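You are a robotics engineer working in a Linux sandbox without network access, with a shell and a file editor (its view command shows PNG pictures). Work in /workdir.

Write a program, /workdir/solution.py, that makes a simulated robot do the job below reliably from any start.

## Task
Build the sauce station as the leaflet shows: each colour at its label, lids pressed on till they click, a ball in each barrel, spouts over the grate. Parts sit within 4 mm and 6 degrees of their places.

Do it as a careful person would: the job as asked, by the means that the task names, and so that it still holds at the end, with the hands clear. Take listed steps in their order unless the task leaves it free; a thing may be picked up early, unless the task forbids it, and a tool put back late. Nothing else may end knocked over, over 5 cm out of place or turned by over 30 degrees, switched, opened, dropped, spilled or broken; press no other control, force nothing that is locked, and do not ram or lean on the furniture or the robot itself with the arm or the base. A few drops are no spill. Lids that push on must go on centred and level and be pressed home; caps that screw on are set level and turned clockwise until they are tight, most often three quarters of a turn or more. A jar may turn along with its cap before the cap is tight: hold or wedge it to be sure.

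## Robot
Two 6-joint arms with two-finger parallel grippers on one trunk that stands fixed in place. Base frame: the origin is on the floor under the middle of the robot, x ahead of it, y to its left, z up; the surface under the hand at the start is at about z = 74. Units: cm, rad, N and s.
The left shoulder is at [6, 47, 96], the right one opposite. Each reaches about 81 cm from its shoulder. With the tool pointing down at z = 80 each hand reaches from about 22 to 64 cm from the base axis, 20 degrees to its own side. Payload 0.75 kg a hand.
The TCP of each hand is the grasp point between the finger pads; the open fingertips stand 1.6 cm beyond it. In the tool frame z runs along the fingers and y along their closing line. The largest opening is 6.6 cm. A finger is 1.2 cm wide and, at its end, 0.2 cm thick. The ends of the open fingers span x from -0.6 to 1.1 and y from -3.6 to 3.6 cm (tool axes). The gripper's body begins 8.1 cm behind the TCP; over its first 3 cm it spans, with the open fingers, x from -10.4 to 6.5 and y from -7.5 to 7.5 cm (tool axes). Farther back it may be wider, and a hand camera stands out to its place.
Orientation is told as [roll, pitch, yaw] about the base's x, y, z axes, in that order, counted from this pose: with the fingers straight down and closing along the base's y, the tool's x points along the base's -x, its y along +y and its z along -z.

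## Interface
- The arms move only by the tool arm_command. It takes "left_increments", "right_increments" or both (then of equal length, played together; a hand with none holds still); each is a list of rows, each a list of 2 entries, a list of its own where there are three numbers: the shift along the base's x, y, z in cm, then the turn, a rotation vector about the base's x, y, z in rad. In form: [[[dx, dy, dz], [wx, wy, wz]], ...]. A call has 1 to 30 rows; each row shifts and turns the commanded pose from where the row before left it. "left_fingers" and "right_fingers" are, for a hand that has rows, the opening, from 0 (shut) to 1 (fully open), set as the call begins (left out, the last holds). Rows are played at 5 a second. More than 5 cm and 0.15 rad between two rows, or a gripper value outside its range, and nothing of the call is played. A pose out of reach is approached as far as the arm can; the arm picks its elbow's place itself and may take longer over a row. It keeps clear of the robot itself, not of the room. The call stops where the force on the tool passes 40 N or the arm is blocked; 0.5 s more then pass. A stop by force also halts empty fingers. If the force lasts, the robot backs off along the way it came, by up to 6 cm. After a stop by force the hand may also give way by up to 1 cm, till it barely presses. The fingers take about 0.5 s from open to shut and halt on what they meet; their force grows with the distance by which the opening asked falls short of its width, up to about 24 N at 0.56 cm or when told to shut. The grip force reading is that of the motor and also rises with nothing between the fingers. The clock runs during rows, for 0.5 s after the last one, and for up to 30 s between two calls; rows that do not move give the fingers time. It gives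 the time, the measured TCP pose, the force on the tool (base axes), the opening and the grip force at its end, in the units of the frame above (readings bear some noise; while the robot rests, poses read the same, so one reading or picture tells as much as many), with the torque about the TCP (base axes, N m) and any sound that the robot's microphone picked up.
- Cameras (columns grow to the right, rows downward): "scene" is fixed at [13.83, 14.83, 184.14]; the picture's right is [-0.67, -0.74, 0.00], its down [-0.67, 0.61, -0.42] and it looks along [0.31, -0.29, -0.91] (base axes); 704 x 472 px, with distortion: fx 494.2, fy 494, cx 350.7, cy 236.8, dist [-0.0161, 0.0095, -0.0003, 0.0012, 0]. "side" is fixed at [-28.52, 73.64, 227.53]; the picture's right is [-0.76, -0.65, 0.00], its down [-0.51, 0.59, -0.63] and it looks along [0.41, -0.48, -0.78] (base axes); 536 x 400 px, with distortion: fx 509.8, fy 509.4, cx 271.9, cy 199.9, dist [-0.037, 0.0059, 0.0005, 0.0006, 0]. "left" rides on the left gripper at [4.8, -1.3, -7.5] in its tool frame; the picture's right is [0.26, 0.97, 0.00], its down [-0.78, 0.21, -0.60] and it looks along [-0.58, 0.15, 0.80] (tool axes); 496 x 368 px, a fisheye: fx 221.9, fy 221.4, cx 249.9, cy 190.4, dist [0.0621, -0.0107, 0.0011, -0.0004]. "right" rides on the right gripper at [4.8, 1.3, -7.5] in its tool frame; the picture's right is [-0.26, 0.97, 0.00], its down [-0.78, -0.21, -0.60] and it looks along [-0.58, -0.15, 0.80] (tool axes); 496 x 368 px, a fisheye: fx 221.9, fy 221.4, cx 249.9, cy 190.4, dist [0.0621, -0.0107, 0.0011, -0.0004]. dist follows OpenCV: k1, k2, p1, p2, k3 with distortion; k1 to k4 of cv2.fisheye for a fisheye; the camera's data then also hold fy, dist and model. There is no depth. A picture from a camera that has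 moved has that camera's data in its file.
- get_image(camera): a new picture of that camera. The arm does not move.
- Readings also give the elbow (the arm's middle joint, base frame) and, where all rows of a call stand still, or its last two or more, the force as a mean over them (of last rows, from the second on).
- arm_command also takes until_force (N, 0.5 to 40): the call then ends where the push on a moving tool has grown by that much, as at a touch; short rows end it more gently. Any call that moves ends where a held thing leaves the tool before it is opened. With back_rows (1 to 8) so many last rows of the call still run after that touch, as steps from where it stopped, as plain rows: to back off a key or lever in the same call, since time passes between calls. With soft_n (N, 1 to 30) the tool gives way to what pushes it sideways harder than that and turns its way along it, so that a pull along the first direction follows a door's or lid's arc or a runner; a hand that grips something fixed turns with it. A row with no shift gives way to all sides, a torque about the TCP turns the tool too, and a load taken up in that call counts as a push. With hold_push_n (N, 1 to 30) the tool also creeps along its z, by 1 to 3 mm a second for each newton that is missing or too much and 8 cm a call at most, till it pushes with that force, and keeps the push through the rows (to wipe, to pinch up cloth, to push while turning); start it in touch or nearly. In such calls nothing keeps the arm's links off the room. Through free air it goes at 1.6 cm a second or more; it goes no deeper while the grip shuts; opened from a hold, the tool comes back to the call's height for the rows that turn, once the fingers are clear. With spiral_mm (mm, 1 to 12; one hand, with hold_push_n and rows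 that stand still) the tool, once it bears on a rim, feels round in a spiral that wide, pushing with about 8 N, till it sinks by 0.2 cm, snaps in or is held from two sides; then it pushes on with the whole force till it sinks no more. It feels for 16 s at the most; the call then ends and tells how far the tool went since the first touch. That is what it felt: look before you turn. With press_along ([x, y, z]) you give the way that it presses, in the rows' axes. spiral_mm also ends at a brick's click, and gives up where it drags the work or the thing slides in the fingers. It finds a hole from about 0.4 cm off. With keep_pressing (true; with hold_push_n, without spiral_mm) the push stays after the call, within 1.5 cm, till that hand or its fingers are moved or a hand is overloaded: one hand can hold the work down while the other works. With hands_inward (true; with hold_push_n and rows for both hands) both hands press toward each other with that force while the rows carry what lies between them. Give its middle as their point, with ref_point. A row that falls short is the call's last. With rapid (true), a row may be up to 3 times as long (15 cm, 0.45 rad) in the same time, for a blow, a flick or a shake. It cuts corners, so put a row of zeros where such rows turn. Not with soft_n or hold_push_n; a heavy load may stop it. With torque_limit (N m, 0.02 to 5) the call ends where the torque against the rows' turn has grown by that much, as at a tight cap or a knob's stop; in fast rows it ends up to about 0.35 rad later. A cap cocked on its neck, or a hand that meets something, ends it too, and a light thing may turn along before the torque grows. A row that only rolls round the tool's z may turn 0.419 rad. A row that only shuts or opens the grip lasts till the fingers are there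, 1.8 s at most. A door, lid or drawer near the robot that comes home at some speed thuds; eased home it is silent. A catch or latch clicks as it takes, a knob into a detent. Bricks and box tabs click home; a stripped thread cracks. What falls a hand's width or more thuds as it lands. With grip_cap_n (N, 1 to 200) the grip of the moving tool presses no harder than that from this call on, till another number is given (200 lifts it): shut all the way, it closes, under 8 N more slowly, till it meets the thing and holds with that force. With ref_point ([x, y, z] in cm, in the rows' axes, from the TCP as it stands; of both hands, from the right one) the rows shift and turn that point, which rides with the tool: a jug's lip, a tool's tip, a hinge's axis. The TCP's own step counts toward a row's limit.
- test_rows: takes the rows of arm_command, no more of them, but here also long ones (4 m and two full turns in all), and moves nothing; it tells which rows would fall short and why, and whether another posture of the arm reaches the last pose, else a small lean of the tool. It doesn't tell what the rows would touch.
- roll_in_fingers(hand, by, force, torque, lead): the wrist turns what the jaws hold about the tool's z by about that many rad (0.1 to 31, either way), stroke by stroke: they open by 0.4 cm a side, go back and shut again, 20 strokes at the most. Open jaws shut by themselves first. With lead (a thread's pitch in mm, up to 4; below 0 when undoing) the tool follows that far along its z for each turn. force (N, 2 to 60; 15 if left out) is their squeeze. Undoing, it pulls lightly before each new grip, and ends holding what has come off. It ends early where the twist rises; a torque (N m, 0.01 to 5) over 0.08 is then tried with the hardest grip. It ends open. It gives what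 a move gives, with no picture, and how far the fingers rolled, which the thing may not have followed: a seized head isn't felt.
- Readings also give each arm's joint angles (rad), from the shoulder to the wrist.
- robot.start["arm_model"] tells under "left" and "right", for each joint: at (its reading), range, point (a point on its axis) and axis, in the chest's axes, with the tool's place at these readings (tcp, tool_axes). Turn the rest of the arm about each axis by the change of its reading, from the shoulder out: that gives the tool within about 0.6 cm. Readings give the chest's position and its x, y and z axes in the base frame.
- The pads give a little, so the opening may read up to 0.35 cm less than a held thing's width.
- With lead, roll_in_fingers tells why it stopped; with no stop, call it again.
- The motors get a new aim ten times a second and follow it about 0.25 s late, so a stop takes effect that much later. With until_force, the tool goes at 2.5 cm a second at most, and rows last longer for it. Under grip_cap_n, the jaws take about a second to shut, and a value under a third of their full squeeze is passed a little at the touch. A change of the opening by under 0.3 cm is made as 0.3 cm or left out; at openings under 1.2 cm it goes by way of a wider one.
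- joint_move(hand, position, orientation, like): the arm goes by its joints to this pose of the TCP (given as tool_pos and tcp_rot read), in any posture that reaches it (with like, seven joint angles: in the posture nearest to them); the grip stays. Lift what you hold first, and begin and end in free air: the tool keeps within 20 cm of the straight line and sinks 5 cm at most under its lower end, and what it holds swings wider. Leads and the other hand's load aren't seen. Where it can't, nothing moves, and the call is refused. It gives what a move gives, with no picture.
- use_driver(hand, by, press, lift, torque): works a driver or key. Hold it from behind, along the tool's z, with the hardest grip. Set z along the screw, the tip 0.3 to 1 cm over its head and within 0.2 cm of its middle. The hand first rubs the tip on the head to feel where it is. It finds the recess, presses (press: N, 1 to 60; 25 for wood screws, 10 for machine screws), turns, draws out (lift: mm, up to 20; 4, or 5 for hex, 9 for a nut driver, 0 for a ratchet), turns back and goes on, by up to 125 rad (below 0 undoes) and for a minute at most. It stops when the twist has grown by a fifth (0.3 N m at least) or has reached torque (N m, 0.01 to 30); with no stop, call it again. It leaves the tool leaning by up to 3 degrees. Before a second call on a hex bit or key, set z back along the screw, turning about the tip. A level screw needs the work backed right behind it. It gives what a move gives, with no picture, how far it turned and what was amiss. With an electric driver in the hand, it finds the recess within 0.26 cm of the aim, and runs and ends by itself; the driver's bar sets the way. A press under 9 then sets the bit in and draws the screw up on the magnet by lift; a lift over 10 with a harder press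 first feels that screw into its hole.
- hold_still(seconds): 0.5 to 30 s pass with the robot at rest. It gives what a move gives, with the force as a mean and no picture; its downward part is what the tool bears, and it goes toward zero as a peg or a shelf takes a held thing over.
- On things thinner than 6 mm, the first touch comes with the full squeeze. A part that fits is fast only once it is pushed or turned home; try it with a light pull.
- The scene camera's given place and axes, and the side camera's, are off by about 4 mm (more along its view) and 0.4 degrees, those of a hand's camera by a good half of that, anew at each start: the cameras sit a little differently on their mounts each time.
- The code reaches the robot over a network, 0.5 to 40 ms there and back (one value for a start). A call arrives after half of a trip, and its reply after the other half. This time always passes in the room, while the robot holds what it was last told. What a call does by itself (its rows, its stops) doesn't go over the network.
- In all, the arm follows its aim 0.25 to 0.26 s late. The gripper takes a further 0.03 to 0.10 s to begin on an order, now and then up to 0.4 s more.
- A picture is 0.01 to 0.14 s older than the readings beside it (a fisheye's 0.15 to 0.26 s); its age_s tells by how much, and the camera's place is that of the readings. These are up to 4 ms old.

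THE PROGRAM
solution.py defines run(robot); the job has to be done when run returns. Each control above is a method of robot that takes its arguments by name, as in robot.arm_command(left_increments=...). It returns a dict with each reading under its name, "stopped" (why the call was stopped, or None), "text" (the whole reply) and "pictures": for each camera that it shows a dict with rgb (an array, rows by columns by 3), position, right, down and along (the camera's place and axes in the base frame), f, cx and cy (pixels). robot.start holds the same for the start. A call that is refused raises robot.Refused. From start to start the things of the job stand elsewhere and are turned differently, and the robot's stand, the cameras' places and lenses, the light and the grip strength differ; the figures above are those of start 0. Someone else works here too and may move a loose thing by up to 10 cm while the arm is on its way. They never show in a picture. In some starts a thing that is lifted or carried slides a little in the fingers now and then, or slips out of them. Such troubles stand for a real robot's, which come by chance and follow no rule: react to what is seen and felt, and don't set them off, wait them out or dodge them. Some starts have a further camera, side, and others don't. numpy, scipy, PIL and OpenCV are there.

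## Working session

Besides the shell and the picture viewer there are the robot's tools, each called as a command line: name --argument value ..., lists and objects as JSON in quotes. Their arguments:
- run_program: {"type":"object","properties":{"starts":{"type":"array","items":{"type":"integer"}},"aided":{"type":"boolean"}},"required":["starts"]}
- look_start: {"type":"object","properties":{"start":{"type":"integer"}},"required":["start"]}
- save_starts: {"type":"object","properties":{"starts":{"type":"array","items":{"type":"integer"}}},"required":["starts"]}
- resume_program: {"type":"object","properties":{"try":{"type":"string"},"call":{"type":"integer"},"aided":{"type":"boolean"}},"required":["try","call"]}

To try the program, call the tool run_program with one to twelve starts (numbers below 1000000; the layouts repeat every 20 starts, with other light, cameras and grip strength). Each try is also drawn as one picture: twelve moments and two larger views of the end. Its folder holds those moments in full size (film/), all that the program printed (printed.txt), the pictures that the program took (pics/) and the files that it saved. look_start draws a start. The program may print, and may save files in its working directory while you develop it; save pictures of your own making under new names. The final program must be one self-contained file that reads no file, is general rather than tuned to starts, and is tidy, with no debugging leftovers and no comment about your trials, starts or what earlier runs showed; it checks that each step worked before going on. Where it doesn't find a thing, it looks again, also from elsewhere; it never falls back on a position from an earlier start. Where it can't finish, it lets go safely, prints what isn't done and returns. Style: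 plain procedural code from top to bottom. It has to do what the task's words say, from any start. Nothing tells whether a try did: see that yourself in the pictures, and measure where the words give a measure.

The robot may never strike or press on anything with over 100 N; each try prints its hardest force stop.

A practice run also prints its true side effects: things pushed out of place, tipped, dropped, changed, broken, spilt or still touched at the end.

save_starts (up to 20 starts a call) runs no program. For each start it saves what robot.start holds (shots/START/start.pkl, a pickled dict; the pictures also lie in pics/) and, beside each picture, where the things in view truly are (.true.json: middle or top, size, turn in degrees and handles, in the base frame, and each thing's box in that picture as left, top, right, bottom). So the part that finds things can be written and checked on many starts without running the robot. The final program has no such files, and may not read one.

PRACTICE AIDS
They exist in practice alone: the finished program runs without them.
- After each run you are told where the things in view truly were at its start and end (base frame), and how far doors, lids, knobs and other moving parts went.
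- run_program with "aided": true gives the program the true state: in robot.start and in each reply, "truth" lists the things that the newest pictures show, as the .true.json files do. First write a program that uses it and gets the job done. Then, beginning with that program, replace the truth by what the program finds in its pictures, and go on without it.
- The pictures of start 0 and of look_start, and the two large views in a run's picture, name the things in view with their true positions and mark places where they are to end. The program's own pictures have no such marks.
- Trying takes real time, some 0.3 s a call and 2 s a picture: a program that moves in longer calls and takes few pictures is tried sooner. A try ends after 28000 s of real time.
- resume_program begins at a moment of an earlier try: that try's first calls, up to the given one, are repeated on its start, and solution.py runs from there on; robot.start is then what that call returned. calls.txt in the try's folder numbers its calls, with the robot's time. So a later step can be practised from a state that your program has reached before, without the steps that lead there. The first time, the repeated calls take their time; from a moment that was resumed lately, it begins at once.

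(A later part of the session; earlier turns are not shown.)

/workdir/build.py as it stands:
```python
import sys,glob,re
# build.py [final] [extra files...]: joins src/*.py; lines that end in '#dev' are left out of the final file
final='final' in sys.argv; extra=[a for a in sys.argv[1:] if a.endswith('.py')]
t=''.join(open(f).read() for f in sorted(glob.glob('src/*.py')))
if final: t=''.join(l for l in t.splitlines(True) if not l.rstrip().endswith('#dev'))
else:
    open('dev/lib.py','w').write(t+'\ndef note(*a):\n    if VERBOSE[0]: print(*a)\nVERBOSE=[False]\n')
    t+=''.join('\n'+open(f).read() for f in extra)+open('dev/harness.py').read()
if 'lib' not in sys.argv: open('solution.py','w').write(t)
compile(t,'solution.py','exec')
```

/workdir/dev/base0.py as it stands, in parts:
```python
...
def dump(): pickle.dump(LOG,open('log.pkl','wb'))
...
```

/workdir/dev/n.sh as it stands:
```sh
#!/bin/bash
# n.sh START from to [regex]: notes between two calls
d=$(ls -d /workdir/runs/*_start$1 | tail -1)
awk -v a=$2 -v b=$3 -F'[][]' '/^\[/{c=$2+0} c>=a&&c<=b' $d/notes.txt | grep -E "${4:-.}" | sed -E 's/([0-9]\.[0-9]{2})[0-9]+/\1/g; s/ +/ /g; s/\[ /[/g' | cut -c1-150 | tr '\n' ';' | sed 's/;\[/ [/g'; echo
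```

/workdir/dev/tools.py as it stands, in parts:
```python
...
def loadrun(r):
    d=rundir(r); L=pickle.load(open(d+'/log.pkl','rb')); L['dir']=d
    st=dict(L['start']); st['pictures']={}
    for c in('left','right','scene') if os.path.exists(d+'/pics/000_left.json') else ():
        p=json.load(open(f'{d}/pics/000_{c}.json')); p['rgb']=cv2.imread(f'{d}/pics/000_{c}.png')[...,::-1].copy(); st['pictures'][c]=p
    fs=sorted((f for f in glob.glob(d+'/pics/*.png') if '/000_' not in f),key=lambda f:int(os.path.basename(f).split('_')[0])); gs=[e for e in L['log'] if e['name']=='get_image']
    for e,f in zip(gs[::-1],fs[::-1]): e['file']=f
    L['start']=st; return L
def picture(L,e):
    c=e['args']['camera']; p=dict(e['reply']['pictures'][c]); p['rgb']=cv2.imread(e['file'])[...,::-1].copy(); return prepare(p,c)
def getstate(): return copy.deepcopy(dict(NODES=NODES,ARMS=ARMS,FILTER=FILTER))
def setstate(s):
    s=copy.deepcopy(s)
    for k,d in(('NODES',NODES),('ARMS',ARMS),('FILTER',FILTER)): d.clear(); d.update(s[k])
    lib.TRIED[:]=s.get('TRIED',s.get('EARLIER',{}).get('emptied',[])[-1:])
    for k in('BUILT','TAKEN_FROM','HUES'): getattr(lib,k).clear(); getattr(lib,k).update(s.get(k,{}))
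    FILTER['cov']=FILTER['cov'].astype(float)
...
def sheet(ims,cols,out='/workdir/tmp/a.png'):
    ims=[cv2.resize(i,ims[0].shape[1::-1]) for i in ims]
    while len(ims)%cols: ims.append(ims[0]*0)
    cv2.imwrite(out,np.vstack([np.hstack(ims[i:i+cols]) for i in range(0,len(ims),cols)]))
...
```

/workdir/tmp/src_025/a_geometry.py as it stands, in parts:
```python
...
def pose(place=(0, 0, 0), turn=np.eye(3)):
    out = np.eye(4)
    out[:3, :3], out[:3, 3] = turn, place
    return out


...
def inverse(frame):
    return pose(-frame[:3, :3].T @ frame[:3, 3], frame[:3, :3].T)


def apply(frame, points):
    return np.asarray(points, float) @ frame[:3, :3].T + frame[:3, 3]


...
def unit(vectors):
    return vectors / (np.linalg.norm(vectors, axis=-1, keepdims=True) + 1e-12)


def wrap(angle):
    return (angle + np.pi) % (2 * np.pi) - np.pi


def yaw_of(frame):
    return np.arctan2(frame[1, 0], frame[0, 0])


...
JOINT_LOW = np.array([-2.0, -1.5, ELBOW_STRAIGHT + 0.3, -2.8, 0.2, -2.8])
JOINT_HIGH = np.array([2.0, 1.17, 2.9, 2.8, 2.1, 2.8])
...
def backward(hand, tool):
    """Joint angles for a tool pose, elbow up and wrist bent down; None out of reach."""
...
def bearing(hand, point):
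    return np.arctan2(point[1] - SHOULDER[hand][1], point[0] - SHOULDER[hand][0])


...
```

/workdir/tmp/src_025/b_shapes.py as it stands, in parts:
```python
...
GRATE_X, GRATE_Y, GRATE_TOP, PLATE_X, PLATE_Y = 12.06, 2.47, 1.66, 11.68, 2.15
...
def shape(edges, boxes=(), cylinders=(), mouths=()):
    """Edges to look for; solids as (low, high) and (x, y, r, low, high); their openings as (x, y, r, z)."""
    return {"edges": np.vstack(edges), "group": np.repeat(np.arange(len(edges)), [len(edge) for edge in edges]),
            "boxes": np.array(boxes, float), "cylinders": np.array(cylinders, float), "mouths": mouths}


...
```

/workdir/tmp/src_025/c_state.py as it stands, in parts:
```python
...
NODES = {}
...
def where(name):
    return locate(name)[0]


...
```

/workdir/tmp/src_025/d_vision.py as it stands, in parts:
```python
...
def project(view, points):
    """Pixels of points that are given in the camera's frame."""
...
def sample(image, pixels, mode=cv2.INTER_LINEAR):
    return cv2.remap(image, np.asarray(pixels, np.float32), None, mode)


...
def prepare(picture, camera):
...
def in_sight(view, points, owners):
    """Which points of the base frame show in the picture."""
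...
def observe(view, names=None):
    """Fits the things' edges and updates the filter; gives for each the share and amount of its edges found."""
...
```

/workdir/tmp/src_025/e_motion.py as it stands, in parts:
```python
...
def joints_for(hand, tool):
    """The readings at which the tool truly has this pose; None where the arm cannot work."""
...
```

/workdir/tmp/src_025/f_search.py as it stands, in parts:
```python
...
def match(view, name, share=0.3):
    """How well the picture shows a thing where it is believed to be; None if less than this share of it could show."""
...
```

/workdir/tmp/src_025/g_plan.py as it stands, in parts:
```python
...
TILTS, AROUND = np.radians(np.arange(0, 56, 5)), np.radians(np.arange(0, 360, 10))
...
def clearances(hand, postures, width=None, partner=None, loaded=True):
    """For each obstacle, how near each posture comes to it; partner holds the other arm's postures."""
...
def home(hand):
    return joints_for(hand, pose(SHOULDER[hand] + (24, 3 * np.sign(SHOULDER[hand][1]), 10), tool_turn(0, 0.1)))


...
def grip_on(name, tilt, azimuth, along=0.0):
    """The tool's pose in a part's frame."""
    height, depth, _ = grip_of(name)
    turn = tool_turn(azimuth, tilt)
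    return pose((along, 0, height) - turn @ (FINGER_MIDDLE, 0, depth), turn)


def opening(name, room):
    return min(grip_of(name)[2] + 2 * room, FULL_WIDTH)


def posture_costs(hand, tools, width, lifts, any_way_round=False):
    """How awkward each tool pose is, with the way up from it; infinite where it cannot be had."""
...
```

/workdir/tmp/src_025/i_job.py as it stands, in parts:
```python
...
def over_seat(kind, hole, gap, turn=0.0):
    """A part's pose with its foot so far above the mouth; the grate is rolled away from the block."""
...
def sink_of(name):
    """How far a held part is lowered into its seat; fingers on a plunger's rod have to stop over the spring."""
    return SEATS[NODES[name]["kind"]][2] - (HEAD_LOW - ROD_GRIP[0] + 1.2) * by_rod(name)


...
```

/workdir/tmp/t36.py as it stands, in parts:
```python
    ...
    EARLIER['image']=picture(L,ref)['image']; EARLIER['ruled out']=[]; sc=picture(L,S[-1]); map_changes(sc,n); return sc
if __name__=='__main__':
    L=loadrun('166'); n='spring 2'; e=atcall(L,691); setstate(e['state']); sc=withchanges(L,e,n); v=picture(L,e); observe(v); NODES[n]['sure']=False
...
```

```bash
cd /workdir && python build.py lib && cat > tmp/g1.py <<'EOF'
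import sys; sys.path.insert(0,'dev')
from tools import *
# collect post-fit states of all hand pictures in the grate step
out=[]
for d in sorted(glob.glob('runs/02[234]_start*')):
    L=loadrun(d); G=[e for e in L['log'] if e['name']=='get_image']
    for e,nx in zip(G,G[1:]):
        s=e['state']
        if 'grate' not in s['NODES']: continue
        if any(s['NODES'][f'jar {i}']['parent']!='jar tray' and s['NODES'][f'jar {i}']['parent']!='table' for i in range(3)): break
        setstate(s); v=picture(L,e)
        c=apply(inverse(where(v['camera'])),where('grate')[:3,3])
        if c[2]<0 or (np.linalg.norm(c)>50 and e['args']['camera']!='scene'): continue
        observe(v); m=match(v,'grate')
        if m is None: continue
        out.append(dict(run=d[-12:],call=e['call'],cam=e['args']['camera'],state=getstate(),pic=e['reply']['pictures'][e['args']['camera']],file=e['file'],m=m,parent=NODES['grate']['parent'],dist=np.linalg.norm(c)))
pickle.dump(out,open('tmp/grates.pkl','wb')); print(len(out))
EOF
time ./py tmp/g1.py
cat > tmp/g2.py <<'EOF'
import sys; sys.path.insert(0,'dev')
from tools import *
D=pickle.load(open('tmp/grates.pkl','rb'))
def load(d):
    setstate(d['state']); p=dict(d['pic']); p['rgb']=cv2.imread(d['file'])[...,::-1].copy(); return prepare(p,d['cam'])
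def strip(d,txt=''):
    v=load(d); x,y=np.meshgrid(np.arange(-18,18,.05),np.arange(-1.8,1.8,.08)); P=apply(where('grate'),np.dstack([x,y,x*0+GRATE_TOP]))
    im=sample(v['rgb'],project(v,apply(inverse(where(v['camera'])),P)))[...,::-1].copy()
    seen=in_sight(v,P[22].copy(),np.full(P.shape[1],'grate')); im[:3,~seen]=(255,0,255)
    for e in(-GRATE_X,GRATE_X): im[-8:,int((e+18)/.05)]=(0,255,0)
    cv2.putText(im,f"{d['run'][-3:]} {d['call']} {d['cam'][0]} {d['parent'][:4]} {txt}",(2,14),0,.4,(0,255,255),1); return im
if __name__=='__main__':
    a=int(sys.argv[1]); sheet([strip(d) for d in D[a:a+56]],2)
EOF
./py tmp/g2.py 100
```

```text
360
real	3m27.588s
user	6m10.404s
sys	0m3.518s
```

View /workdir/tmp/a.png

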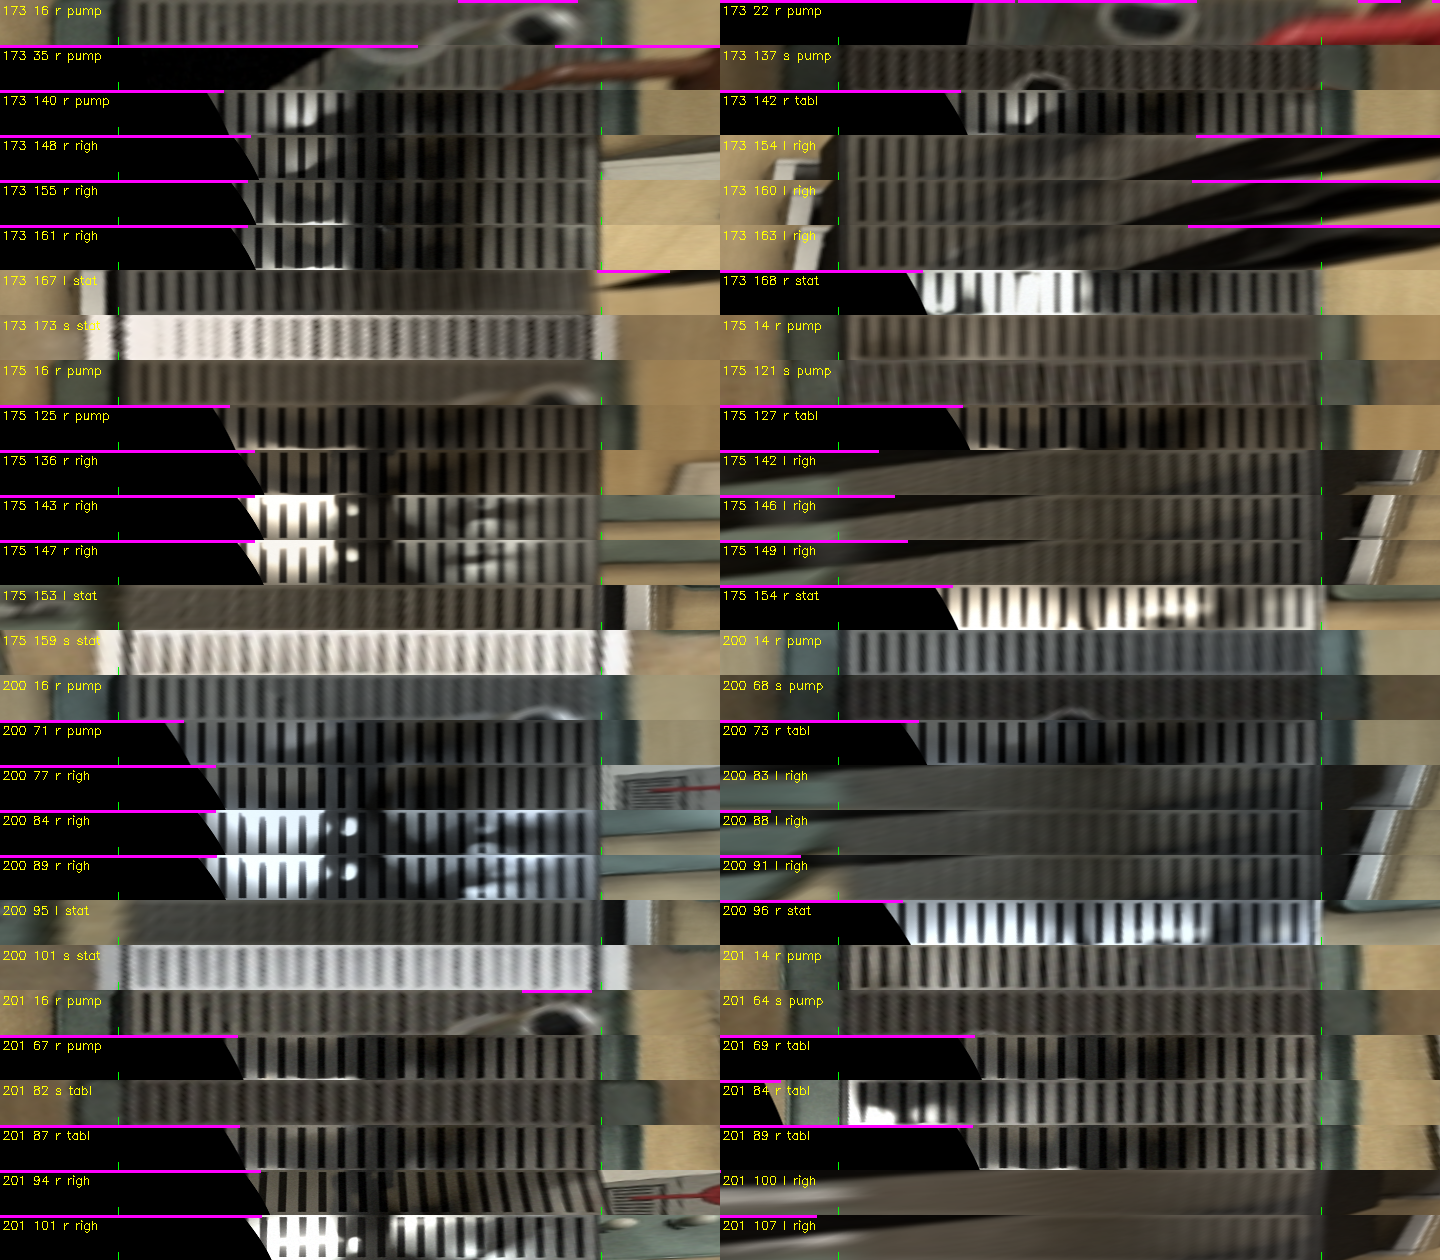

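```bash
cd /workdir && cat > tmp/g3.py <<'EOF'
import sys; sys.path.insert(0,'dev'); sys.path.insert(0,'tmp')
from g2 import *
x,y=np.meshgrid(np.arange(-15,15,.02),np.arange(-3.2,3.2,.02)); acc={}
for d in D:
    key=(d['cam'],d['parent'] if d['parent'] in('station','right') else 'loose')
    if d['m']<.4 or d['cam']=='left' or (d['cam']=='right' and d['dist']>24): continue
    v=load(d); P=apply(where('grate'),np.dstack([x,y,x*0+GRATE_TOP])); im=np.log(sample(v['rgb'],project(v,apply(inverse(where(v['camera'])),P))).astype(float)+8)
    seen=in_sight(v,P[160].copy(),np.full(P.shape[1],'grate')); w=seen[None,:,None]*1.0
    im=im-np.median(im[130:190,200:1300][:,seen[200:1300]]) if seen[200:1300].any() else im*0
    a=acc.setdefault(key,[0,1e-6]); a[0]=a[0]+im*w; a[1]=a[1]+w
ims=[]
for k,(s,w) in acc.items():
    im=np.clip(128+110*s/w,0,255).astype(np.uint8)[...,::-1].copy(); cv2.putText(im,str(k),(2,14),0,.5,(0,255,255),1)
    for e in range(-15,15): im[-10:,int((e+15)/.02)]=(0,255,0)
    ims.append(im)
    g=(s/w)[130:190].mean((0,2)); g=cv2.GaussianBlur(g[None],(0,0),8)[0]; mins=[round(x[0,i],2) for i in range(1,len(g)-1) if g[i]<g[i-1] and g[i]<g[i+1]]; print(k,np.array(mins))
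sheet(ims,1)
EOF
./py tmp/g3.py
cat > dev/x_grate.py <<'EOF'
STEPS = STEPS[:1]
EOF
python build.py dev/x_grate.py
```

```text
('scene', 'loose') [-14.54 -11.92 -10.86  -9.88  -8.86  -7.88  -6.94  -5.96  -4.94  -3.96  -3.02  -2.    -1.    -0.04   0.9    1.92   2.92   3.86   4.84   5.86   6.84   7.78   8.76   9.78  10.76  11.68  14.16]
('right', 'loose') [-8.98 -7.94 -6.96 -5.94 -4.94 -3.94 -2.96 -1.96 -0.98  0.04  1.02  2.    3.02  4.    4.98  5.98  6.98  7.98  8.96  9.96 10.96 11.86 13.18]
('right', 'right') [-6.92 -5.94 -4.96 -3.96 -2.96 -1.96 -0.94  0.06  1.04  2.    3.04  4.    5.    6.    7.02  8.02  9.02 10.02 11.02 11.82 12.84 13.4  14.4 ]
('right', 'station') [-10.02  -9.    -8.02  -6.98  -5.92  -4.94  -3.92  -2.92  -1.92  -0.96  -0.     0.94   1.92   2.92   3.88   4.86   5.86   6.84   7.82   8.78   9.76  10.72  11.54  13.3 ]
('scene', 'station') [-14.1  -11.68 -10.76  -9.78  -8.76  -7.78  -6.88  -5.9   -4.88  -3.92  -2.98  -1.98  -0.98  -0.04   0.94   1.9    2.86   3.84   4.8    5.8    6.78   7.76   8.74   9.74  10.72  11.92  14.18]
```

View /workdir/tmp/a.png

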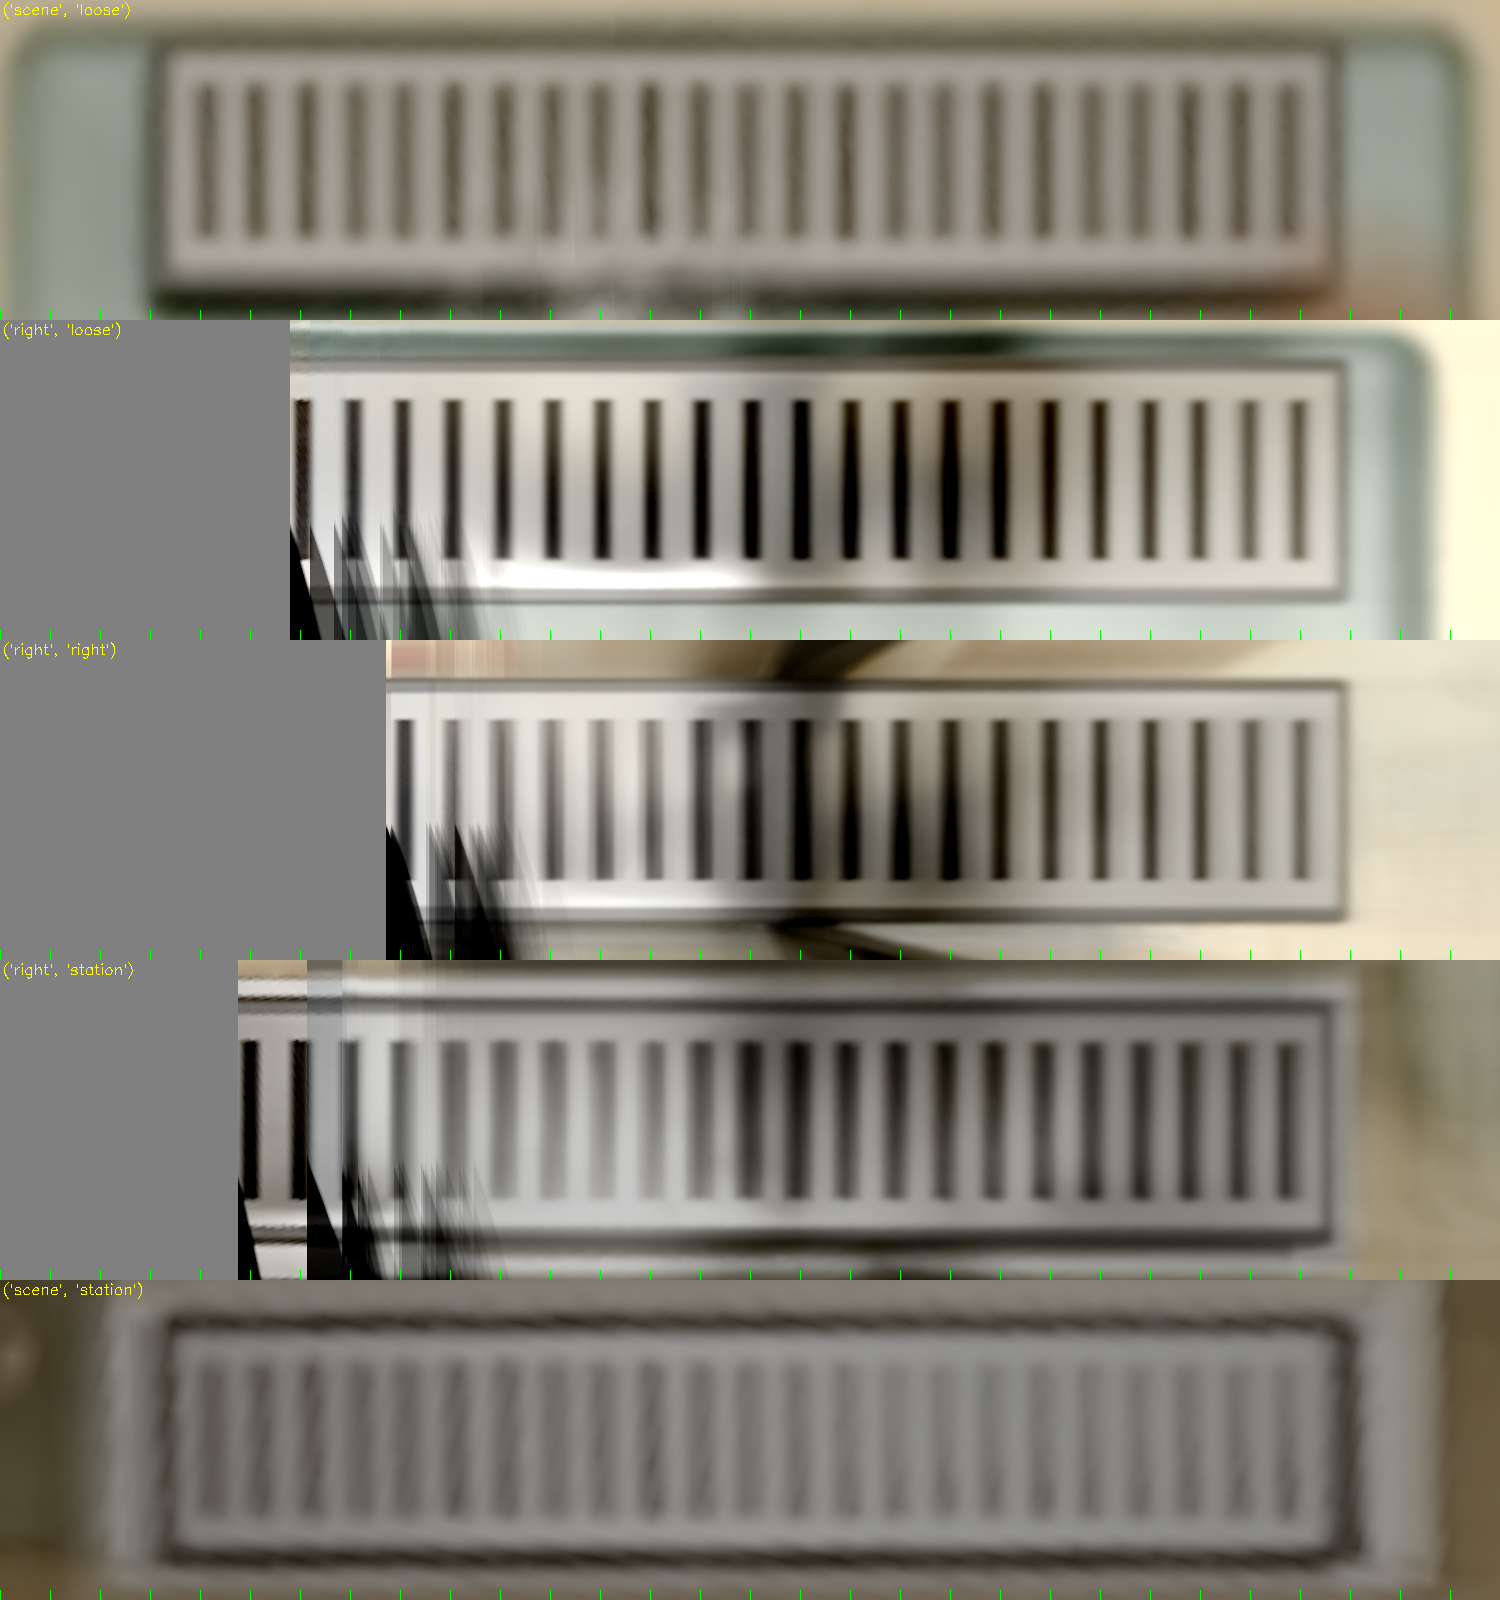

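run_program --starts '[242]' --aided true

```text
start 242: the program ran to its end; ended at 308 s after 126 calls; force stops 0; side effects: none; picture: runs/026_start242/film.png
truly, at the start (base frame, cm): sauce station middle [54.0, -8.5, 77.3], turned -150.0 degrees; brown sauce jar middle [58.8, 12.5, 79.4], turned -90.0 degrees; pump barrel middle [49.0, -27.3, 80.4], turned -92.0 degrees; valve ball middle [39.8, 28.2, 75.2], turned -90.0 degrees; pump spring middle [41.5, -27.5, 76.6], turned -92.0 degrees; brown plunger middle [59.2, -40.8, 79.1], turned -92.0 degrees; yellow sauce jar middle [58.8, 29.9, 79.4], turned -90.0 degrees; pump barrel middle [48.8, -33.9, 80.4], turned -92.0 degrees; valve ball middle [39.8, 21.2, 75.2], turned -90.0 degrees; pump spring middle [41.3, -33.9, 76.6], turned -92.0 degrees; yellow plunger middle [59.6, -27.7, 79.1], turned -92.0 degrees; red sauce jar middle [58.8, 21.2, 79.4], turned -90.0 degrees; pump barrel middle [48.5, -40.5, 80.4], turned -92.0 degrees; valve ball middle [39.8, 14.2, 75.2], turned -90.0 degrees; pump spring middle [41.1, -40.3, 76.6], turned -92.0 degrees; red plunger middle [59.4, -34.2, 79.1], turned -92.0 degrees
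truly, at the end (base frame, cm): sauce station middle [49.2, -8.0, 77.3], turned -143.0 degrees; brown sauce jar middle [58.8, 12.5, 79.4], turned -90.0 degrees; pump barrel middle [49.2, -26.9, 80.4], turned -94.0 degrees; valve ball middle [39.8, 28.2, 75.2], turned -90.0 degrees; pump spring middle [41.7, -27.0, 76.6], turned -93.0 degrees; brown plunger middle [59.3, -40.5, 79.0], turned -92.0 degrees; yellow sauce jar middle [58.8, 29.9, 79.4], turned -90.0 degrees; pump barrel middle [48.9, -33.5, 80.4], turned -94.0 degrees; valve ball middle [39.8, 21.2, 75.2], turned -90.0 degrees; pump spring middle [41.4, -33.5, 76.6], turned -92.0 degrees; yellow plunger middle [59.8, -27.3, 79.0], turned -92.0 degrees; red sauce jar middle [58.8, 21.2, 79.4], turned -90.0 degrees; pump barrel middle [48.6, -40.0, 80.4], turned -94.0 degrees; valve ball middle [39.8, 14.2, 75.2], turned -90.0 degrees; pump spring middle [41.2, -39.9, 76.6], turned -93.0 degrees; red plunger middle [59.5, -33.9, 79.0], turned -92.0 degrees
mishap 55 grate the grate is out of reach
mishap 62 grate the grate is out of reach
mishap 69 grate the grate is out of reach
mishap 76 grate the grate is out of reach
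mishap 83 grate the grate is out of reach
The sauce station is built.
calls 126 real 237 cpu 50
```

```bash
cd /workdir && dev/n.sh 242 20 126 | cut -c1-220 | grep -v " drag "
```

```text
(no output)
```

```bash
cd /workdir && cat dev/n.sh; grep -v " drag " runs/026_start242/notes.txt | cut -c1-220
```

```text
#!/bin/bash
# n.sh START from to [regex]: notes between two calls
d=$(ls -d /workdir/runs/*_start$1 | tail -1)
awk -v a=$2 -v b=$3 -F'[][]' '/^\[/{c=$2+0} c>=a&&c<=b' $d/notes.txt | grep -E "${4:-.}" | sed -E 's/([0-9]\.[0-9]{2})[0-9]+/\1/g; s/ +/ /g; s/\[ /[/g' | cut -c1-150 | tr '\n' ';' | sed 's/;\[/ [/g'; echo
[6] search jar tray scene camera [0.87 0.87 0.87 0.87] [40.71 21.84 74.  ]
[6] search pump tray scene camera [0.67 0.67 0.67 0.67] [ 49.24 -33.21  74.  ]
[6] search station scene camera [0.88 0.88 0.88 0.88] [54.36 -8.1  74.  ]
[8] missing lid 0 0.03
[8] search lid 0 left camera [0.77 0.77 0.77 0.77] [48.07 31.66 74.37]
[14] slots 5.22
[16] slots 2.35
[20] station 0.68 (53.7-8.3j) -150.16
[30] dragged right 2 (-2.9-0.9j) 0.48 [-2.66 -0.86  0.27] (51.2-9.5j) -152.42
[33] station 0.7 (51.4-9.2j) -153.4
[46] dragged right 0 (-4+2.9j) 0.48 [-3.42  2.53  1.03] (48.4-8.1j) -144.12
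[49] station 0.56 (48.7-8j) -143.29
[49] slid 17.97
[51] {0: 'brown', 1: 'yellow', 2: 'red'}
[55] plan grate right inf 20.05 1
[55] plan grate left inf 20.05 1
[55] MISHAP grate the grate is out of reach
[62] slots 7.15
[62] slots 7.59
[62] slots 7.15
[62] slots 7.6
[62] slots 6.95
[62] slots 7.14
[62] slots 7.6
[62] slots 6.28
[62] slots 7.16
[62] slots 6.92
[62] slots 5.42
[62] slots 7.68
[62] slots 2.65
[62] slots 4.75
[62] slots 5.16
[62] slots 7.63
[62] slots 7.73
[62] slots 2.66
[62] slots 7.7
[62] slots 6.25
[62] slots 7.13
[62] slots 0.13
[62] slots 5.52
[62] slots 3.75
[62] slots 7.83
[62] search grate right camera [0.68 0.68 0.68 0.68] [ 48.15 -48.01  74.47]
[62] plan grate right inf 20.05 1
[62] plan grate left inf 20.05 1
[62] MISHAP grate the grate is out of reach
[69] slots 7.55
[69] slots 6.68
[69] slots 6.02
[69] slots 7.62
[69] slots 6.66
[69] slots 5.48
[69] slots 5.94
[69] slots 4.94
[69] slots 2.62
[69] slots 4.28
[69] slots 7.64
[69] slots 3.78
[69] slots 7.57
[69] slots 1.77
[69] slots 5.31
[69] slots 7.57
[69] slots 7.59
[69] slots 4.94
[69] slots 1.71
[69] slots 7.53
[69] slots 4.24
[69] slots 8.01
[69] slots 1.73
[69] slots 1.4
[69] slots 0.1
[69] search grate right camera [0.69 0.69 0.61 0.61] [ 50.8  -48.14  74.46]
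[69] plan grate right inf 20.05 1
[69] plan grate left inf 20.05 1
[69] MISHAP grate the grate is out of reach
[76] slots 7.34
[76] slots 7.36
[76] slots 7.8
[76] slots 7.09
[76] slots 7.09
[76] slots 7.81
[76] slots 6.43
[76] slots 7.81
[76] slots 2.81
[76] slots 7.33
[76] slots 4.56
[76] slots 7.85
[76] slots 7.98
[76] slots 5.63
[76] slots 5.
[76] slots 3.78
[76] slots 8.06
[76] slots 0.18
[76] slots 7.96
[76] slots 5.85
[76] slots 5.3
[76] slots 4.54
[76] slots 2.7
[76] slots 1.81
[76] slots 8.2
[76] search grate right camera [0.69 0.69 0.68 0.63] [ 48.13 -48.1   74.45]
[76] plan grate right inf 20.05 1
[76] plan grate left inf 20.05 1
[76] MISHAP grate the grate is out of reach
[83] slots 7.71
[83] slots 6.45
[83] slots 6.9
[83] slots 6.17
[83] slots 5.35
[83] slots 2.61
[83] slots 3.79
[83] slots 4.83
[83] slots 4.21
[83] slots 7.72
[83] slots 7.6
[83] slots 6.91
[83] slots 1.83
[83] slots 7.68
[83] slots 7.77
[83] slots 5.3
[83] slots 4.53
[83] slots 7.76
[83] slots 4.2
[83] slots 1.77
[83] slots 7.99
[83] slots 7.77
[83] slots 0.13
[83] slots 0.57
[83] slots 1.42
[83] search grate right camera [0.69 0.69 0.64 0.62] [ 50.76 -48.19  74.46]
[83] plan grate right inf 20.05 1
[83] plan grate left inf 20.05 1
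[83] MISHAP grate the grate is out of reach
[90] slots 7.69
[90] slots 8.2
[90] slots 8.18
[90] slots 7.
[90] slots 8.32
[90] slots 3.14
[90] slots 6.99
[90] slots 7.66
[90] slots 4.71
[90] slots 8.27
[90] slots 8.45
[90] slots 8.18
[90] slots 0.1
[90] slots 4.04
[90] slots 6.57
[90] slots 3.17
[90] slots 5.88
[90] slots 5.17
[90] slots 4.7
[90] slots 6.21
[90] slots 5.68
[90] slots 8.39
[90] slots 2.1
[90] slots 0.1
[90] slots 8.6
[90] search grate right camera [0.69 0.69 0.62 0.62] [ 45.15 -47.92  74.43]
[90] plan grate right 10.32 9.95 1
[93] slots 8.42
[93] slots 8.29
[93] slots 8.05
[93] slots 8.7
[93] slots 8.43
[93] slots 8.22
[93] slots 8.31
[93] slots 8.6
[93] slots 8.48
[93] slots 8.2
[93] slots 8.09
[93] search grate right camera [0.65 0.65 0.65 0.65] [ 42.97 -47.86  74.44]
[93] before grate 0.62
[93] slots 8.7
[95] slots 7.26
[95] before grate 0.58
[95] slots 7.26
[97] down [ 0.06 -0.03  0.17]
[97] at grip [-0.09 -0.03 -0.16]
[98] grip grate 4.95
[100] lifted grate 0.66 4.95
[100] place grate 1 3.44 180.
[107] align [-0.2  -0.24  1.35] [-0.01 -0.75 -0.13] [0.59, 0.56] [0.46, 0.66]
[107] slots 8.87
[113] align [-0.01  0.01 -0.29] [-0.13 -0.18  0.15] [0.52, 0.56] [0.48, 0.64]
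[113] slots 9.52
[115] lowered 0.23 [ 0.11  0.13 -0.01] 15.96
[119] inspect grate left 0.49
[119] slots 3.53
[120] inspect grate right 0.65
[120] slots 9.28
[120] placed grate [ 0.05  0.21 -0.05] 2.36 -179.37
```

```bash
cd /workdir && cat > tmp/g4.py <<'EOF'
import sys; sys.path.insert(0,'dev')
from tools import *
L=loadrun('242'); G=[e for e in L['log'] if e['name']=='get_image']
e=[e for e in G if e['call']>55][0]; setstate(e['state']); print(e['call'],where('grate')[:3,3],np.degrees(yaw_of(where('grate'))))
name='grate'; hand='right'; goal=over_seat('grate',1,-sink_of(name))
ways=np.array(list(product(TILTS-0.35,(-2.5,-1.2,0,1.2,2.5)))); around=(0,np.pi)
grips=[grip_on(name,t,a,al*np.cos(a)) for t,al in ways for a in around]
for frame,room,lift in((where(name),.8,5),(goal,.4,2.3)):
    c=posture_costs(hand,frame@grips,opening(name,room),(0,2.5,lift)).reshape(len(TILTS),5,2)
    print(np.c_[np.degrees(TILTS-.35),c[...,0],c[...,1]])
for t in np.radians((-10,0,10,20,30)):
  for frame,room in((where(name),.8),(goal,.4)):
    for a in around:
        tool=frame@grip_on(name,t,a,0); aside=wrap(np.arctan2(-tool[0,1],tool[1,1])-bearing(hand,tool[:3,3]))
        if abs(aside)>1.9: continue
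        j=joints_for(hand,tool)
        if j is None: print(round(np.degrees(t)),room,a,'unreachable',backward(hand,tool)); continue
        g=clearances(hand,[j],opening(name,room),[home('left')],False); print(round(np.degrees(t)),room,round(aside,2),j,{k:round(float(v[0]),2) for k,v in g.items() if v[0]<1})
print(JOINT_LOW,JOINT_HIGH)
EOF
./py tmp/g4.py; sed -n 60,145p src/a_geometry.py
```

```text
60 [ 50.8  -47.89  74.48] -2.4819945967500447
[[-20.05    inf   7.36   7.62   7.98   7.9     inf    inf    inf    inf    inf]
 [-15.05    inf    inf   7.18   7.84   7.85    inf    inf    inf    inf    inf]
 [-10.05    inf    inf   7.09   7.71   7.68    inf    inf    inf    inf    inf]
 [ -5.05    inf    inf    inf   7.24   7.44    inf    inf    inf    inf    inf]
 [ -0.05    inf    inf    inf   9.23   7.05    inf    inf    inf    inf    inf]
 [  4.95    inf    inf    inf    inf   8.15    inf    inf    inf    inf    inf]
 [  9.95    inf    inf    inf    inf    inf    inf    inf    inf    inf    inf]
 [ 14.95    inf    inf    inf    inf    inf    inf    inf    inf    inf    inf]
 [ 19.95    inf    inf    inf    inf    inf    inf    inf    inf    inf    inf]
 [ 24.95    inf    inf    inf    inf    inf    inf    inf    inf    inf    inf]
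 [ 29.95    inf    inf    inf    inf    inf    inf    inf    inf    inf    inf]
 [ 34.95    inf    inf    inf    inf    inf    inf    inf    inf    inf    inf]]
[[-20.05    inf    inf    inf    inf    inf    inf    inf    inf    inf    inf]
 [-15.05    inf    inf    inf    inf    inf    inf    inf    inf    inf    inf]
 [-10.05    inf    inf    inf    inf    inf    inf    inf    inf    inf    inf]
 [ -5.05    inf    inf    inf    inf    inf   7.81    inf    inf    inf    inf]
 [ -0.05    inf    inf    inf    inf    inf   4.91   6.2     inf    inf    inf]
 [  4.95    inf    inf    inf    inf    inf   4.94   5.02   5.61   7.76    inf]
 [  9.95    inf    inf    inf    inf    inf   5.3    5.3    5.3    5.55   6.89]
 [ 14.95    inf    inf    inf    inf    inf   5.71   5.71   5.7    5.7    5.82]
 [ 19.95    inf    inf    inf    inf    inf   6.14   6.14   6.13   6.13   6.12]
 [ 24.95    inf    inf    inf    inf    inf    inf    inf    inf    inf    inf]
 [ 29.95    inf    inf    inf    inf    inf    inf    inf    inf    inf    inf]
 [ 34.95    inf    inf    inf    inf    inf    inf    inf    inf    inf    inf]]
-10 0.8 -0.02 [-0.01  0.73  1.48 -0.02  1.06  0.12] {'table': 0.71, 'barrel 2': 0.71, 'plunger 2': 0.39, 'grate': 0.77}
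-10 0.4 3.141592653589793 unreachable None
0 0.8 -0.02 [-0.    0.63  1.67 -0.02  0.8   0.13] {'table': 0.76, 'barrel 2': -0.61, 'plunger 2': 0.81, 'grate': 0.77}
0 0.4 3.141592653589793 unreachable [ 0.92  1.22  0.45 -0.27  1.55  0.29]
10 0.8 -0.02 [-0.    0.55  1.84 -0.03  0.53  0.14] {'table': 0.7, 'barrel 2': -1.78, 'grate': 0.77}
10 0.4 -0.19 [ 0.95  0.98  0.94 -0.37  1.11  0.5 ] {'station': 0.15}
20 0.8 -0.02 [ 0.    0.5   2.   -0.06  0.26  0.16] {'table': 0.65, 'pump tray': 0.61, 'barrel 2': -1.66, 'grate': 0.77}
20 0.4 -0.19 [ 0.96  0.86  1.21 -0.5   0.82  0.64] {'station': 0.05}
30 0.8 0 unreachable [-0.01  0.48  2.12 -0.77  0.02  0.8 ]
30 0.4 -0.19 [ 0.98  0.79  1.42 -0.75  0.57  0.88] {'station': -0.02}
[-2.  -1.5  0.5 -2.8  0.2 -2.8] [2.   1.17 2.9  2.8  2.1  2.8 ]
    return Rotation.from_matrix(end[:3, :3] @ start[:3, :3].T).as_rotvec()


def unit(vectors):
    return vectors / (np.linalg.norm(vectors, axis=-1, keepdims=True) + 1e-12)


def wrap(angle):
    return (angle + np.pi) % (2 * np.pi) - np.pi


def yaw_of(frame):
    return np.arctan2(frame[1, 0], frame[0, 0])


def lean_of(frame):
    return np.arccos(np.clip(frame[2, 2], -1, 1))


# ---------------------------------------------------------------- the arms' kinematics and bodies

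SHOULDER = {"left": np.array([6.0, 47.0, 96.0]), "right": np.array([6.0, -47.0, 96.0])}
JOINT_SIGNS = {"left": np.array([-1, 1, 1, -1, 1, -1]), "right": np.ones(6)}
JOINT_AXES = (2, 1, 1, 2, 1, 2)
UPPER_ARM, FOREARM, TOOL_LENGTH = np.array([6.0, 0.0, 30.0]), 30.0, 19.97
LINKS = np.array([(0, 0, 0), UPPER_ARM, (0, 0, FOREARM), (0, 0, 0), (0, 0, 0), (0, 0, TOOL_LENGTH)])
ELBOW_STRAIGHT = np.arctan2(UPPER_ARM[0], UPPER_ARM[2])
JOINT_LOW = np.array([-2.0, -1.5, ELBOW_STRAIGHT + 0.3, -2.8, 0.2, -2.8])
JOINT_HIGH = np.array([2.0, 1.17, 2.9, 2.8, 2.1, 2.8])
TOOL_DOWN = np.diag([-1.0, 1.0, -1.0])
FULL_WIDTH, FINGERTIP = 6.6, 1.6


def forward(hand, joints):
    """The tool's pose, and a point on each joint's axis and that axis."""
    place, turn, points, axes = SHOULDER[hand], np.eye(3), [], []
    for angle, axis, link in zip(joints, JOINT_AXES, LINKS):
        points.append(place)
        axes.append(turn[:, axis])
        turn = turn @ spin(axis, angle)
        place = place + turn @ link
    return pose(place, turn), np.array(points), np.array(axes)


def backward(hand, tool):
    """Joint angles for a tool pose, elbow up and wrist bent down; None out of reach."""
    wrist = tool[:3, 3] - TOOL_LENGTH * tool[:3, 2] - SHOULDER[hand]
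    upper = np.linalg.norm(UPPER_ARM)
    cosine = (wrist @ wrist - upper ** 2 - FOREARM ** 2) / (2 * upper * FOREARM)
    if abs(cosine) > 1:
        return None
    bend, waist = np.arccos(cosine), np.arctan2(wrist[1], wrist[0])
    shoulder = (np.arctan2(np.hypot(*wrist[:2]), wrist[2]) - ELBOW_STRAIGHT
                - np.arctan2(FOREARM * np.sin(bend), upper + FOREARM * cosine))
    elbow = bend + ELBOW_STRAIGHT
    rest = (spin(2, waist) @ spin(1, shoulder + elbow)).T @ tool[:3, :3]
    return np.array([waist, shoulder, elbow, np.arctan2(rest[1, 2], rest[0, 2]),
                     lean_of(rest), np.arctan2(rest[2, 1], -rest[2, 0])])


def tool_turn(azimuth, tilt, roll=0.0):
    """The fingers point down, tilted towards the azimuth; the hand's camera is then underneath."""
    return spin(2, azimuth) @ spin(0, roll) @ spin(1, -tilt) @ TOOL_DOWN


def bearing(hand, point):
    return np.arctan2(point[1] - SHOULDER[hand][1], point[0] - SHOULDER[hand][0])


def hand_balls(hand, width):
    """The gripper as rows of [x, y, z, radius] in the tool frame."""
    finger = ((1.4, 0.33, 0.33, 0.17, 0.2), (0.95, 0.3, 0.4, 0.28, 0.28), (0.35, 0.25, 0.45, 0.45, 0.4),
              (-0.45, 0.2, 0.55, 0.7, 0.55), (-1.5, 0.1, 0.7, 0.95, 0.75), (-2.8, 0, 1.0, 1.4, 1.1),
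              (-4.3, 0, 1.2, 1.9, 1.5), (-6.2, 0, 1.2, 2.0, 1.6))
    balls = [(middle + x * half, side * (width / 2 + y), z, size)
             for side in (-1, 1) for x in (-1, 0, 1) for z, middle, half, y, size in finger]
    balls += [(x, y, -8.6, 1.5) for x in (-1.3, 1.3) for y in np.linspace(-6.4, 6.4, 7)]
    balls += [(5.4, -1.3 if hand == "left" else 1.3, -8.2, 1.4), (3.8, 0, -10, 1.3), (0, 0, -12, 4), (0, 0, -16, 4)]
    balls += [(x, y, -11.5, 2.6) for x in (-5.5, -9) for y in (-1.3, 1.3)]
    return np.array(balls)


def arm_balls(hand, joints):
    _, points, _ = forward(hand, joints)
    middles = np.r_[np.linspace(points[1], points[2], 7), np.linspace(points[2], points[3], 9)]
    return np.c_[middles, np.full(len(middles), 3.8)]
```

```bash
cd /workdir && cat > tmp/g5.py <<'EOF'
import sys; sys.path.insert(0,'dev'); sys.path.insert(0,'tmp')
from g2 import *
def slot_row(view, thr=0.3, full=False):
    along = np.arange(-22, 22, 0.1)
    points = apply(where("grate"), [[(x, y, GRATE_TOP) for x in along] for y in (-1.9, 1.9, -1, -0.5, 0, 0.5, 1)])
    pixels = project(view, apply(inverse(where(view["camera"])), points))
    seen = in_sight(view, points[:2].reshape(-1, 3), np.full(2 * len(along), "grate")).reshape(2, -1).all(0)
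    across = unit(pixels[1] - pixels[0]); step = np.gradient(pixels[4], axis=0)
    seen &= abs(step[:, 0] * across[:, 1] - step[:, 1] * across[:, 0]) > MINPX
    grey = np.log(sample(view["image"], pixels).mean(2) + 1)
    wave = np.exp(2j * np.pi * along)
    ripple = [abs(np.convolve(np.gradient(rows.mean(0)) * wave, np.ones(10), "same")) for rows in (grey[2:], grey[:2])]
    depth = ripple[0] - ripple[1]
    seen = np.convolve(seen, np.ones(11), "same") > 10.5
    own = seen & (abs(along) < 11.5)
    if own.sum() < 60: return None
    typ = np.median(depth[own])
    votes = np.convolve(seen * (np.clip(depth / max(typ, 1e-3), 0, 2 * thr) - thr) / thr, np.ones(231) / 10, "same")
    votes[abs(along) > 10] = -99
    votes -= 0.05 * abs(along)
    return along[votes.argmax()], votes.max() - votes[220], typ, own.sum()
MINPX=.33
if __name__=='__main__':
    R=[]
    for i,d in enumerate(D):
        v=load(d); p=NODES['grate']['pose'].copy(); row=[]
        for s in(0,-5,-2,-1,1,2,5):
            NODES['grate']['pose']=p@pose((-s,0,0)); row.append(slot_row(v))
        R.append(row)
    pickle.dump(R,open('tmp/g5.pkl','wb'))
    for cam in('right','left','scene'):
        I=[i for i,d in enumerate(D) if d['cam']==cam and d['m']>.36]; J=[i for i in I if R[i][0]]
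        print(cam,len(I),len(J),'typ',np.percentile([R[i][0][2] for i in J],(0,5,25,50,90)))
        print('  shift at 0',np.percentile([R[i][0][0] for i in J],(0,2,10,50,90,98,100)),'gain',np.percentile([R[i][0][1] for i in J],(50,90,98,100)))
        for k,s in enumerate((-5,-2,-1,1,2,5),1):
            K=[i for i in J if R[i][k]]; print('  ',s,len(K),'right',np.mean([abs(R[i][k][0]-s)<.5 for i in K]).round(2),'gain',np.percentile([R[i][k][1] for i in K],(5,25,50)))
        print('  bad',[(i,D[i]['run'][-3:],D[i]['call'],np.round(R[i][0][:3],2).tolist()) for i in J if abs(R[i][0][0])>.55])
EOF
./py tmp/g5.py
```

```text
right 194 192 typ [0.1  0.2  0.64 0.83 0.99]
  shift at 0 [-1.6  -1.6  -1.49 -0.1   0.1   4.27  5.3 ] gain [0.02 0.54 3.16 4.25]
   -5 192 right 0.82 gain [3.53 4.48 4.61]
   -2 192 right 0.83 gain [1.37 1.7  1.79]
   -1 192 right 0.83 gain [0.59 0.8  0.86]
   1 191 right 0.83 gain [0.29 0.49 0.6 ]
   2 191 right 0.83 gain [0.3  1.29 1.57]
   5 191 right 0.83 gain [1.34 4.   4.39]
  bad [(1, '160', 16, [-1.6, 0.5, 0.21]), (15, '162', 16, [-1.5, 0.7, 0.2]), (18, '162', 217, [2.7, 2.36, 0.92]), (19, '162', 219, [4.6, 3.15, 0.93]), (20, '162', 228, [4.2, 3.19, 0.9]), (22, '162', 235, [5.3, 3.61, 0.85]), (24, '162', 242, [5.3, 4.16, 0.77]), (27, '162', 249, [5.3, 4.25, 0.74]), (30, '164', 15, [-1.6, 0.59, 0.26]), (46, '167', 16, [-1.6, 0.56, 0.27]), (70, '168', 16, [-1.6, 0.54, 0.27]), (85, '169', 15, [-1.4, 0.66, 0.15]), (100, '173', 16, [-1.5, 0.59, 0.18]), (116, '175', 16, [-1.6, 1.02, 0.12]), (130, '200', 16, [-1.6, 0.26, 0.3]), (144, '201', 16, [-1.5, 0.27, 0.29]), (165, '203', 15, [-1.5, 0.24, 0.41]), (179, '205', 15, [-1.4, 0.14, 0.39]), (213, '206', 16, [-1.5, 0.33, 0.3]), (229, '210', 16, [-1.6, 0.82, 0.2]), (240, '210', 68, [0.9, 0.67, 0.87]), (244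, '211', 16, [-1.5, 0.5, 0.2]), (258, '212', 16, [-1.6, 0.75, 0.16]), (274, '214', 16, [-1.6, 0.31, 0.25]), (288, '216', 16, [-1.5, 0.38, 0.3]), (300, '216', 138, [-0.8, 0.27, 0.66]), (303, '217', 16, [-1.6, 0.72, 0.17]), (317, '219', 15, [-1.6, 1.05, 0.15]), (331, '223', 15, [-1.5, 0.58, 0.23]), (347, '225', 15, [-1.5, 0.94, 0.15])]
left 109 81 typ [0.1  0.13 0.29 0.34 0.5 ]
  shift at 0 [-3.1  -2.46 -1.7   0.    0.2   0.6   0.7 ] gain [0.03 0.47 0.57 0.85]
   -5 77 right 0.7 gain [1.02 1.92 3.29]
   -2 80 right 0.74 gain [0.79 1.26 1.8 ]
   -1 80 right 0.78 gain [0.34 0.68 0.89]
   1 74 right 0.77 gain [0.43 0.83 0.88]
   2 59 right 0.78 gain [0.02 0.63 1.43]
   5 54 right 0.7 gain [0.7  1.95 3.11]
  bad [(11, '160', 85, [0.6, 0.57, 0.15]), (35, '164', 133, [-1.9, 0.08, 0.48]), (42, '164', 151, [-1.7, 0.57, 0.42]), (66, '167', 174, [-1.7, 0.27, 0.41]), (107, '173', 154, [-2.0, 0.22, 0.29]), (112, '173', 167, [-1.7, 0.47, 0.31]), (160, '201', 119, [0.6, 0.54, 0.15]), (225, '206', 101, [0.6, 0.53, 0.21]), (239, '210', 67, [0.6, 0.55, 0.24]), (279, '214', 74, [-1.9, 0.14, 0.46]), (283, '214', 82, [-3.0, 0.38, 0.46]), (284, '214', 86, [-1.6, 0.36, 0.43]), (308, '217', 87, [-2.1, 0.09, 0.32]), (312, '217', 93, [-3.1, 0.85, 0.31]), (327, '219', 70, [0.6, 0.57, 0.32]), (336, '223', 134, [-2.0, 0.14, 0.43]), (343, '223', 152, [-1.6, 0.07, 0.41]), (357, '225', 74, [0.7, 0.57, 0.1])]
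scene 57 49 typ [0.01 0.06 0.09 0.11 0.3 ]
  shift at 0 [-1.2  -0.82 -0.6   0.    0.5   1.04  1.9 ] gain [0.17 0.38 1.24 1.29]
   -5 47 right 0.62 gain [1.8  6.78 8.42]
   -2 49 right 0.61 gain [0.34 1.83 2.82]
   -1 49 right 0.61 gain [0.03 0.71 0.9 ]
   1 49 right 0.71 gain [0.06 0.66 1.04]
   2 49 right 0.71 gain [0.54 2.02 2.83]
   5 49 right 0.71 gain [2.62 5.57 6.89]
  bad [(31, '164', 117, [-0.6, 0.28, 0.12]), (97, '169', 228, [-0.6, 0.13, 0.15]), (114, '173', 173, [1.9, 1.29, 0.08]), (131, '200', 68, [-1.2, 0.37, 0.11]), (227, '206', 107, [1.0, 1.24, 0.05]), (256, '211', 79, [-0.7, 0.31, 0.36]), (290, '216', 108, [-0.8, 0.18, 0.09]), (359, '225', 80, [-0.7, 0.6, 0.18])]
```

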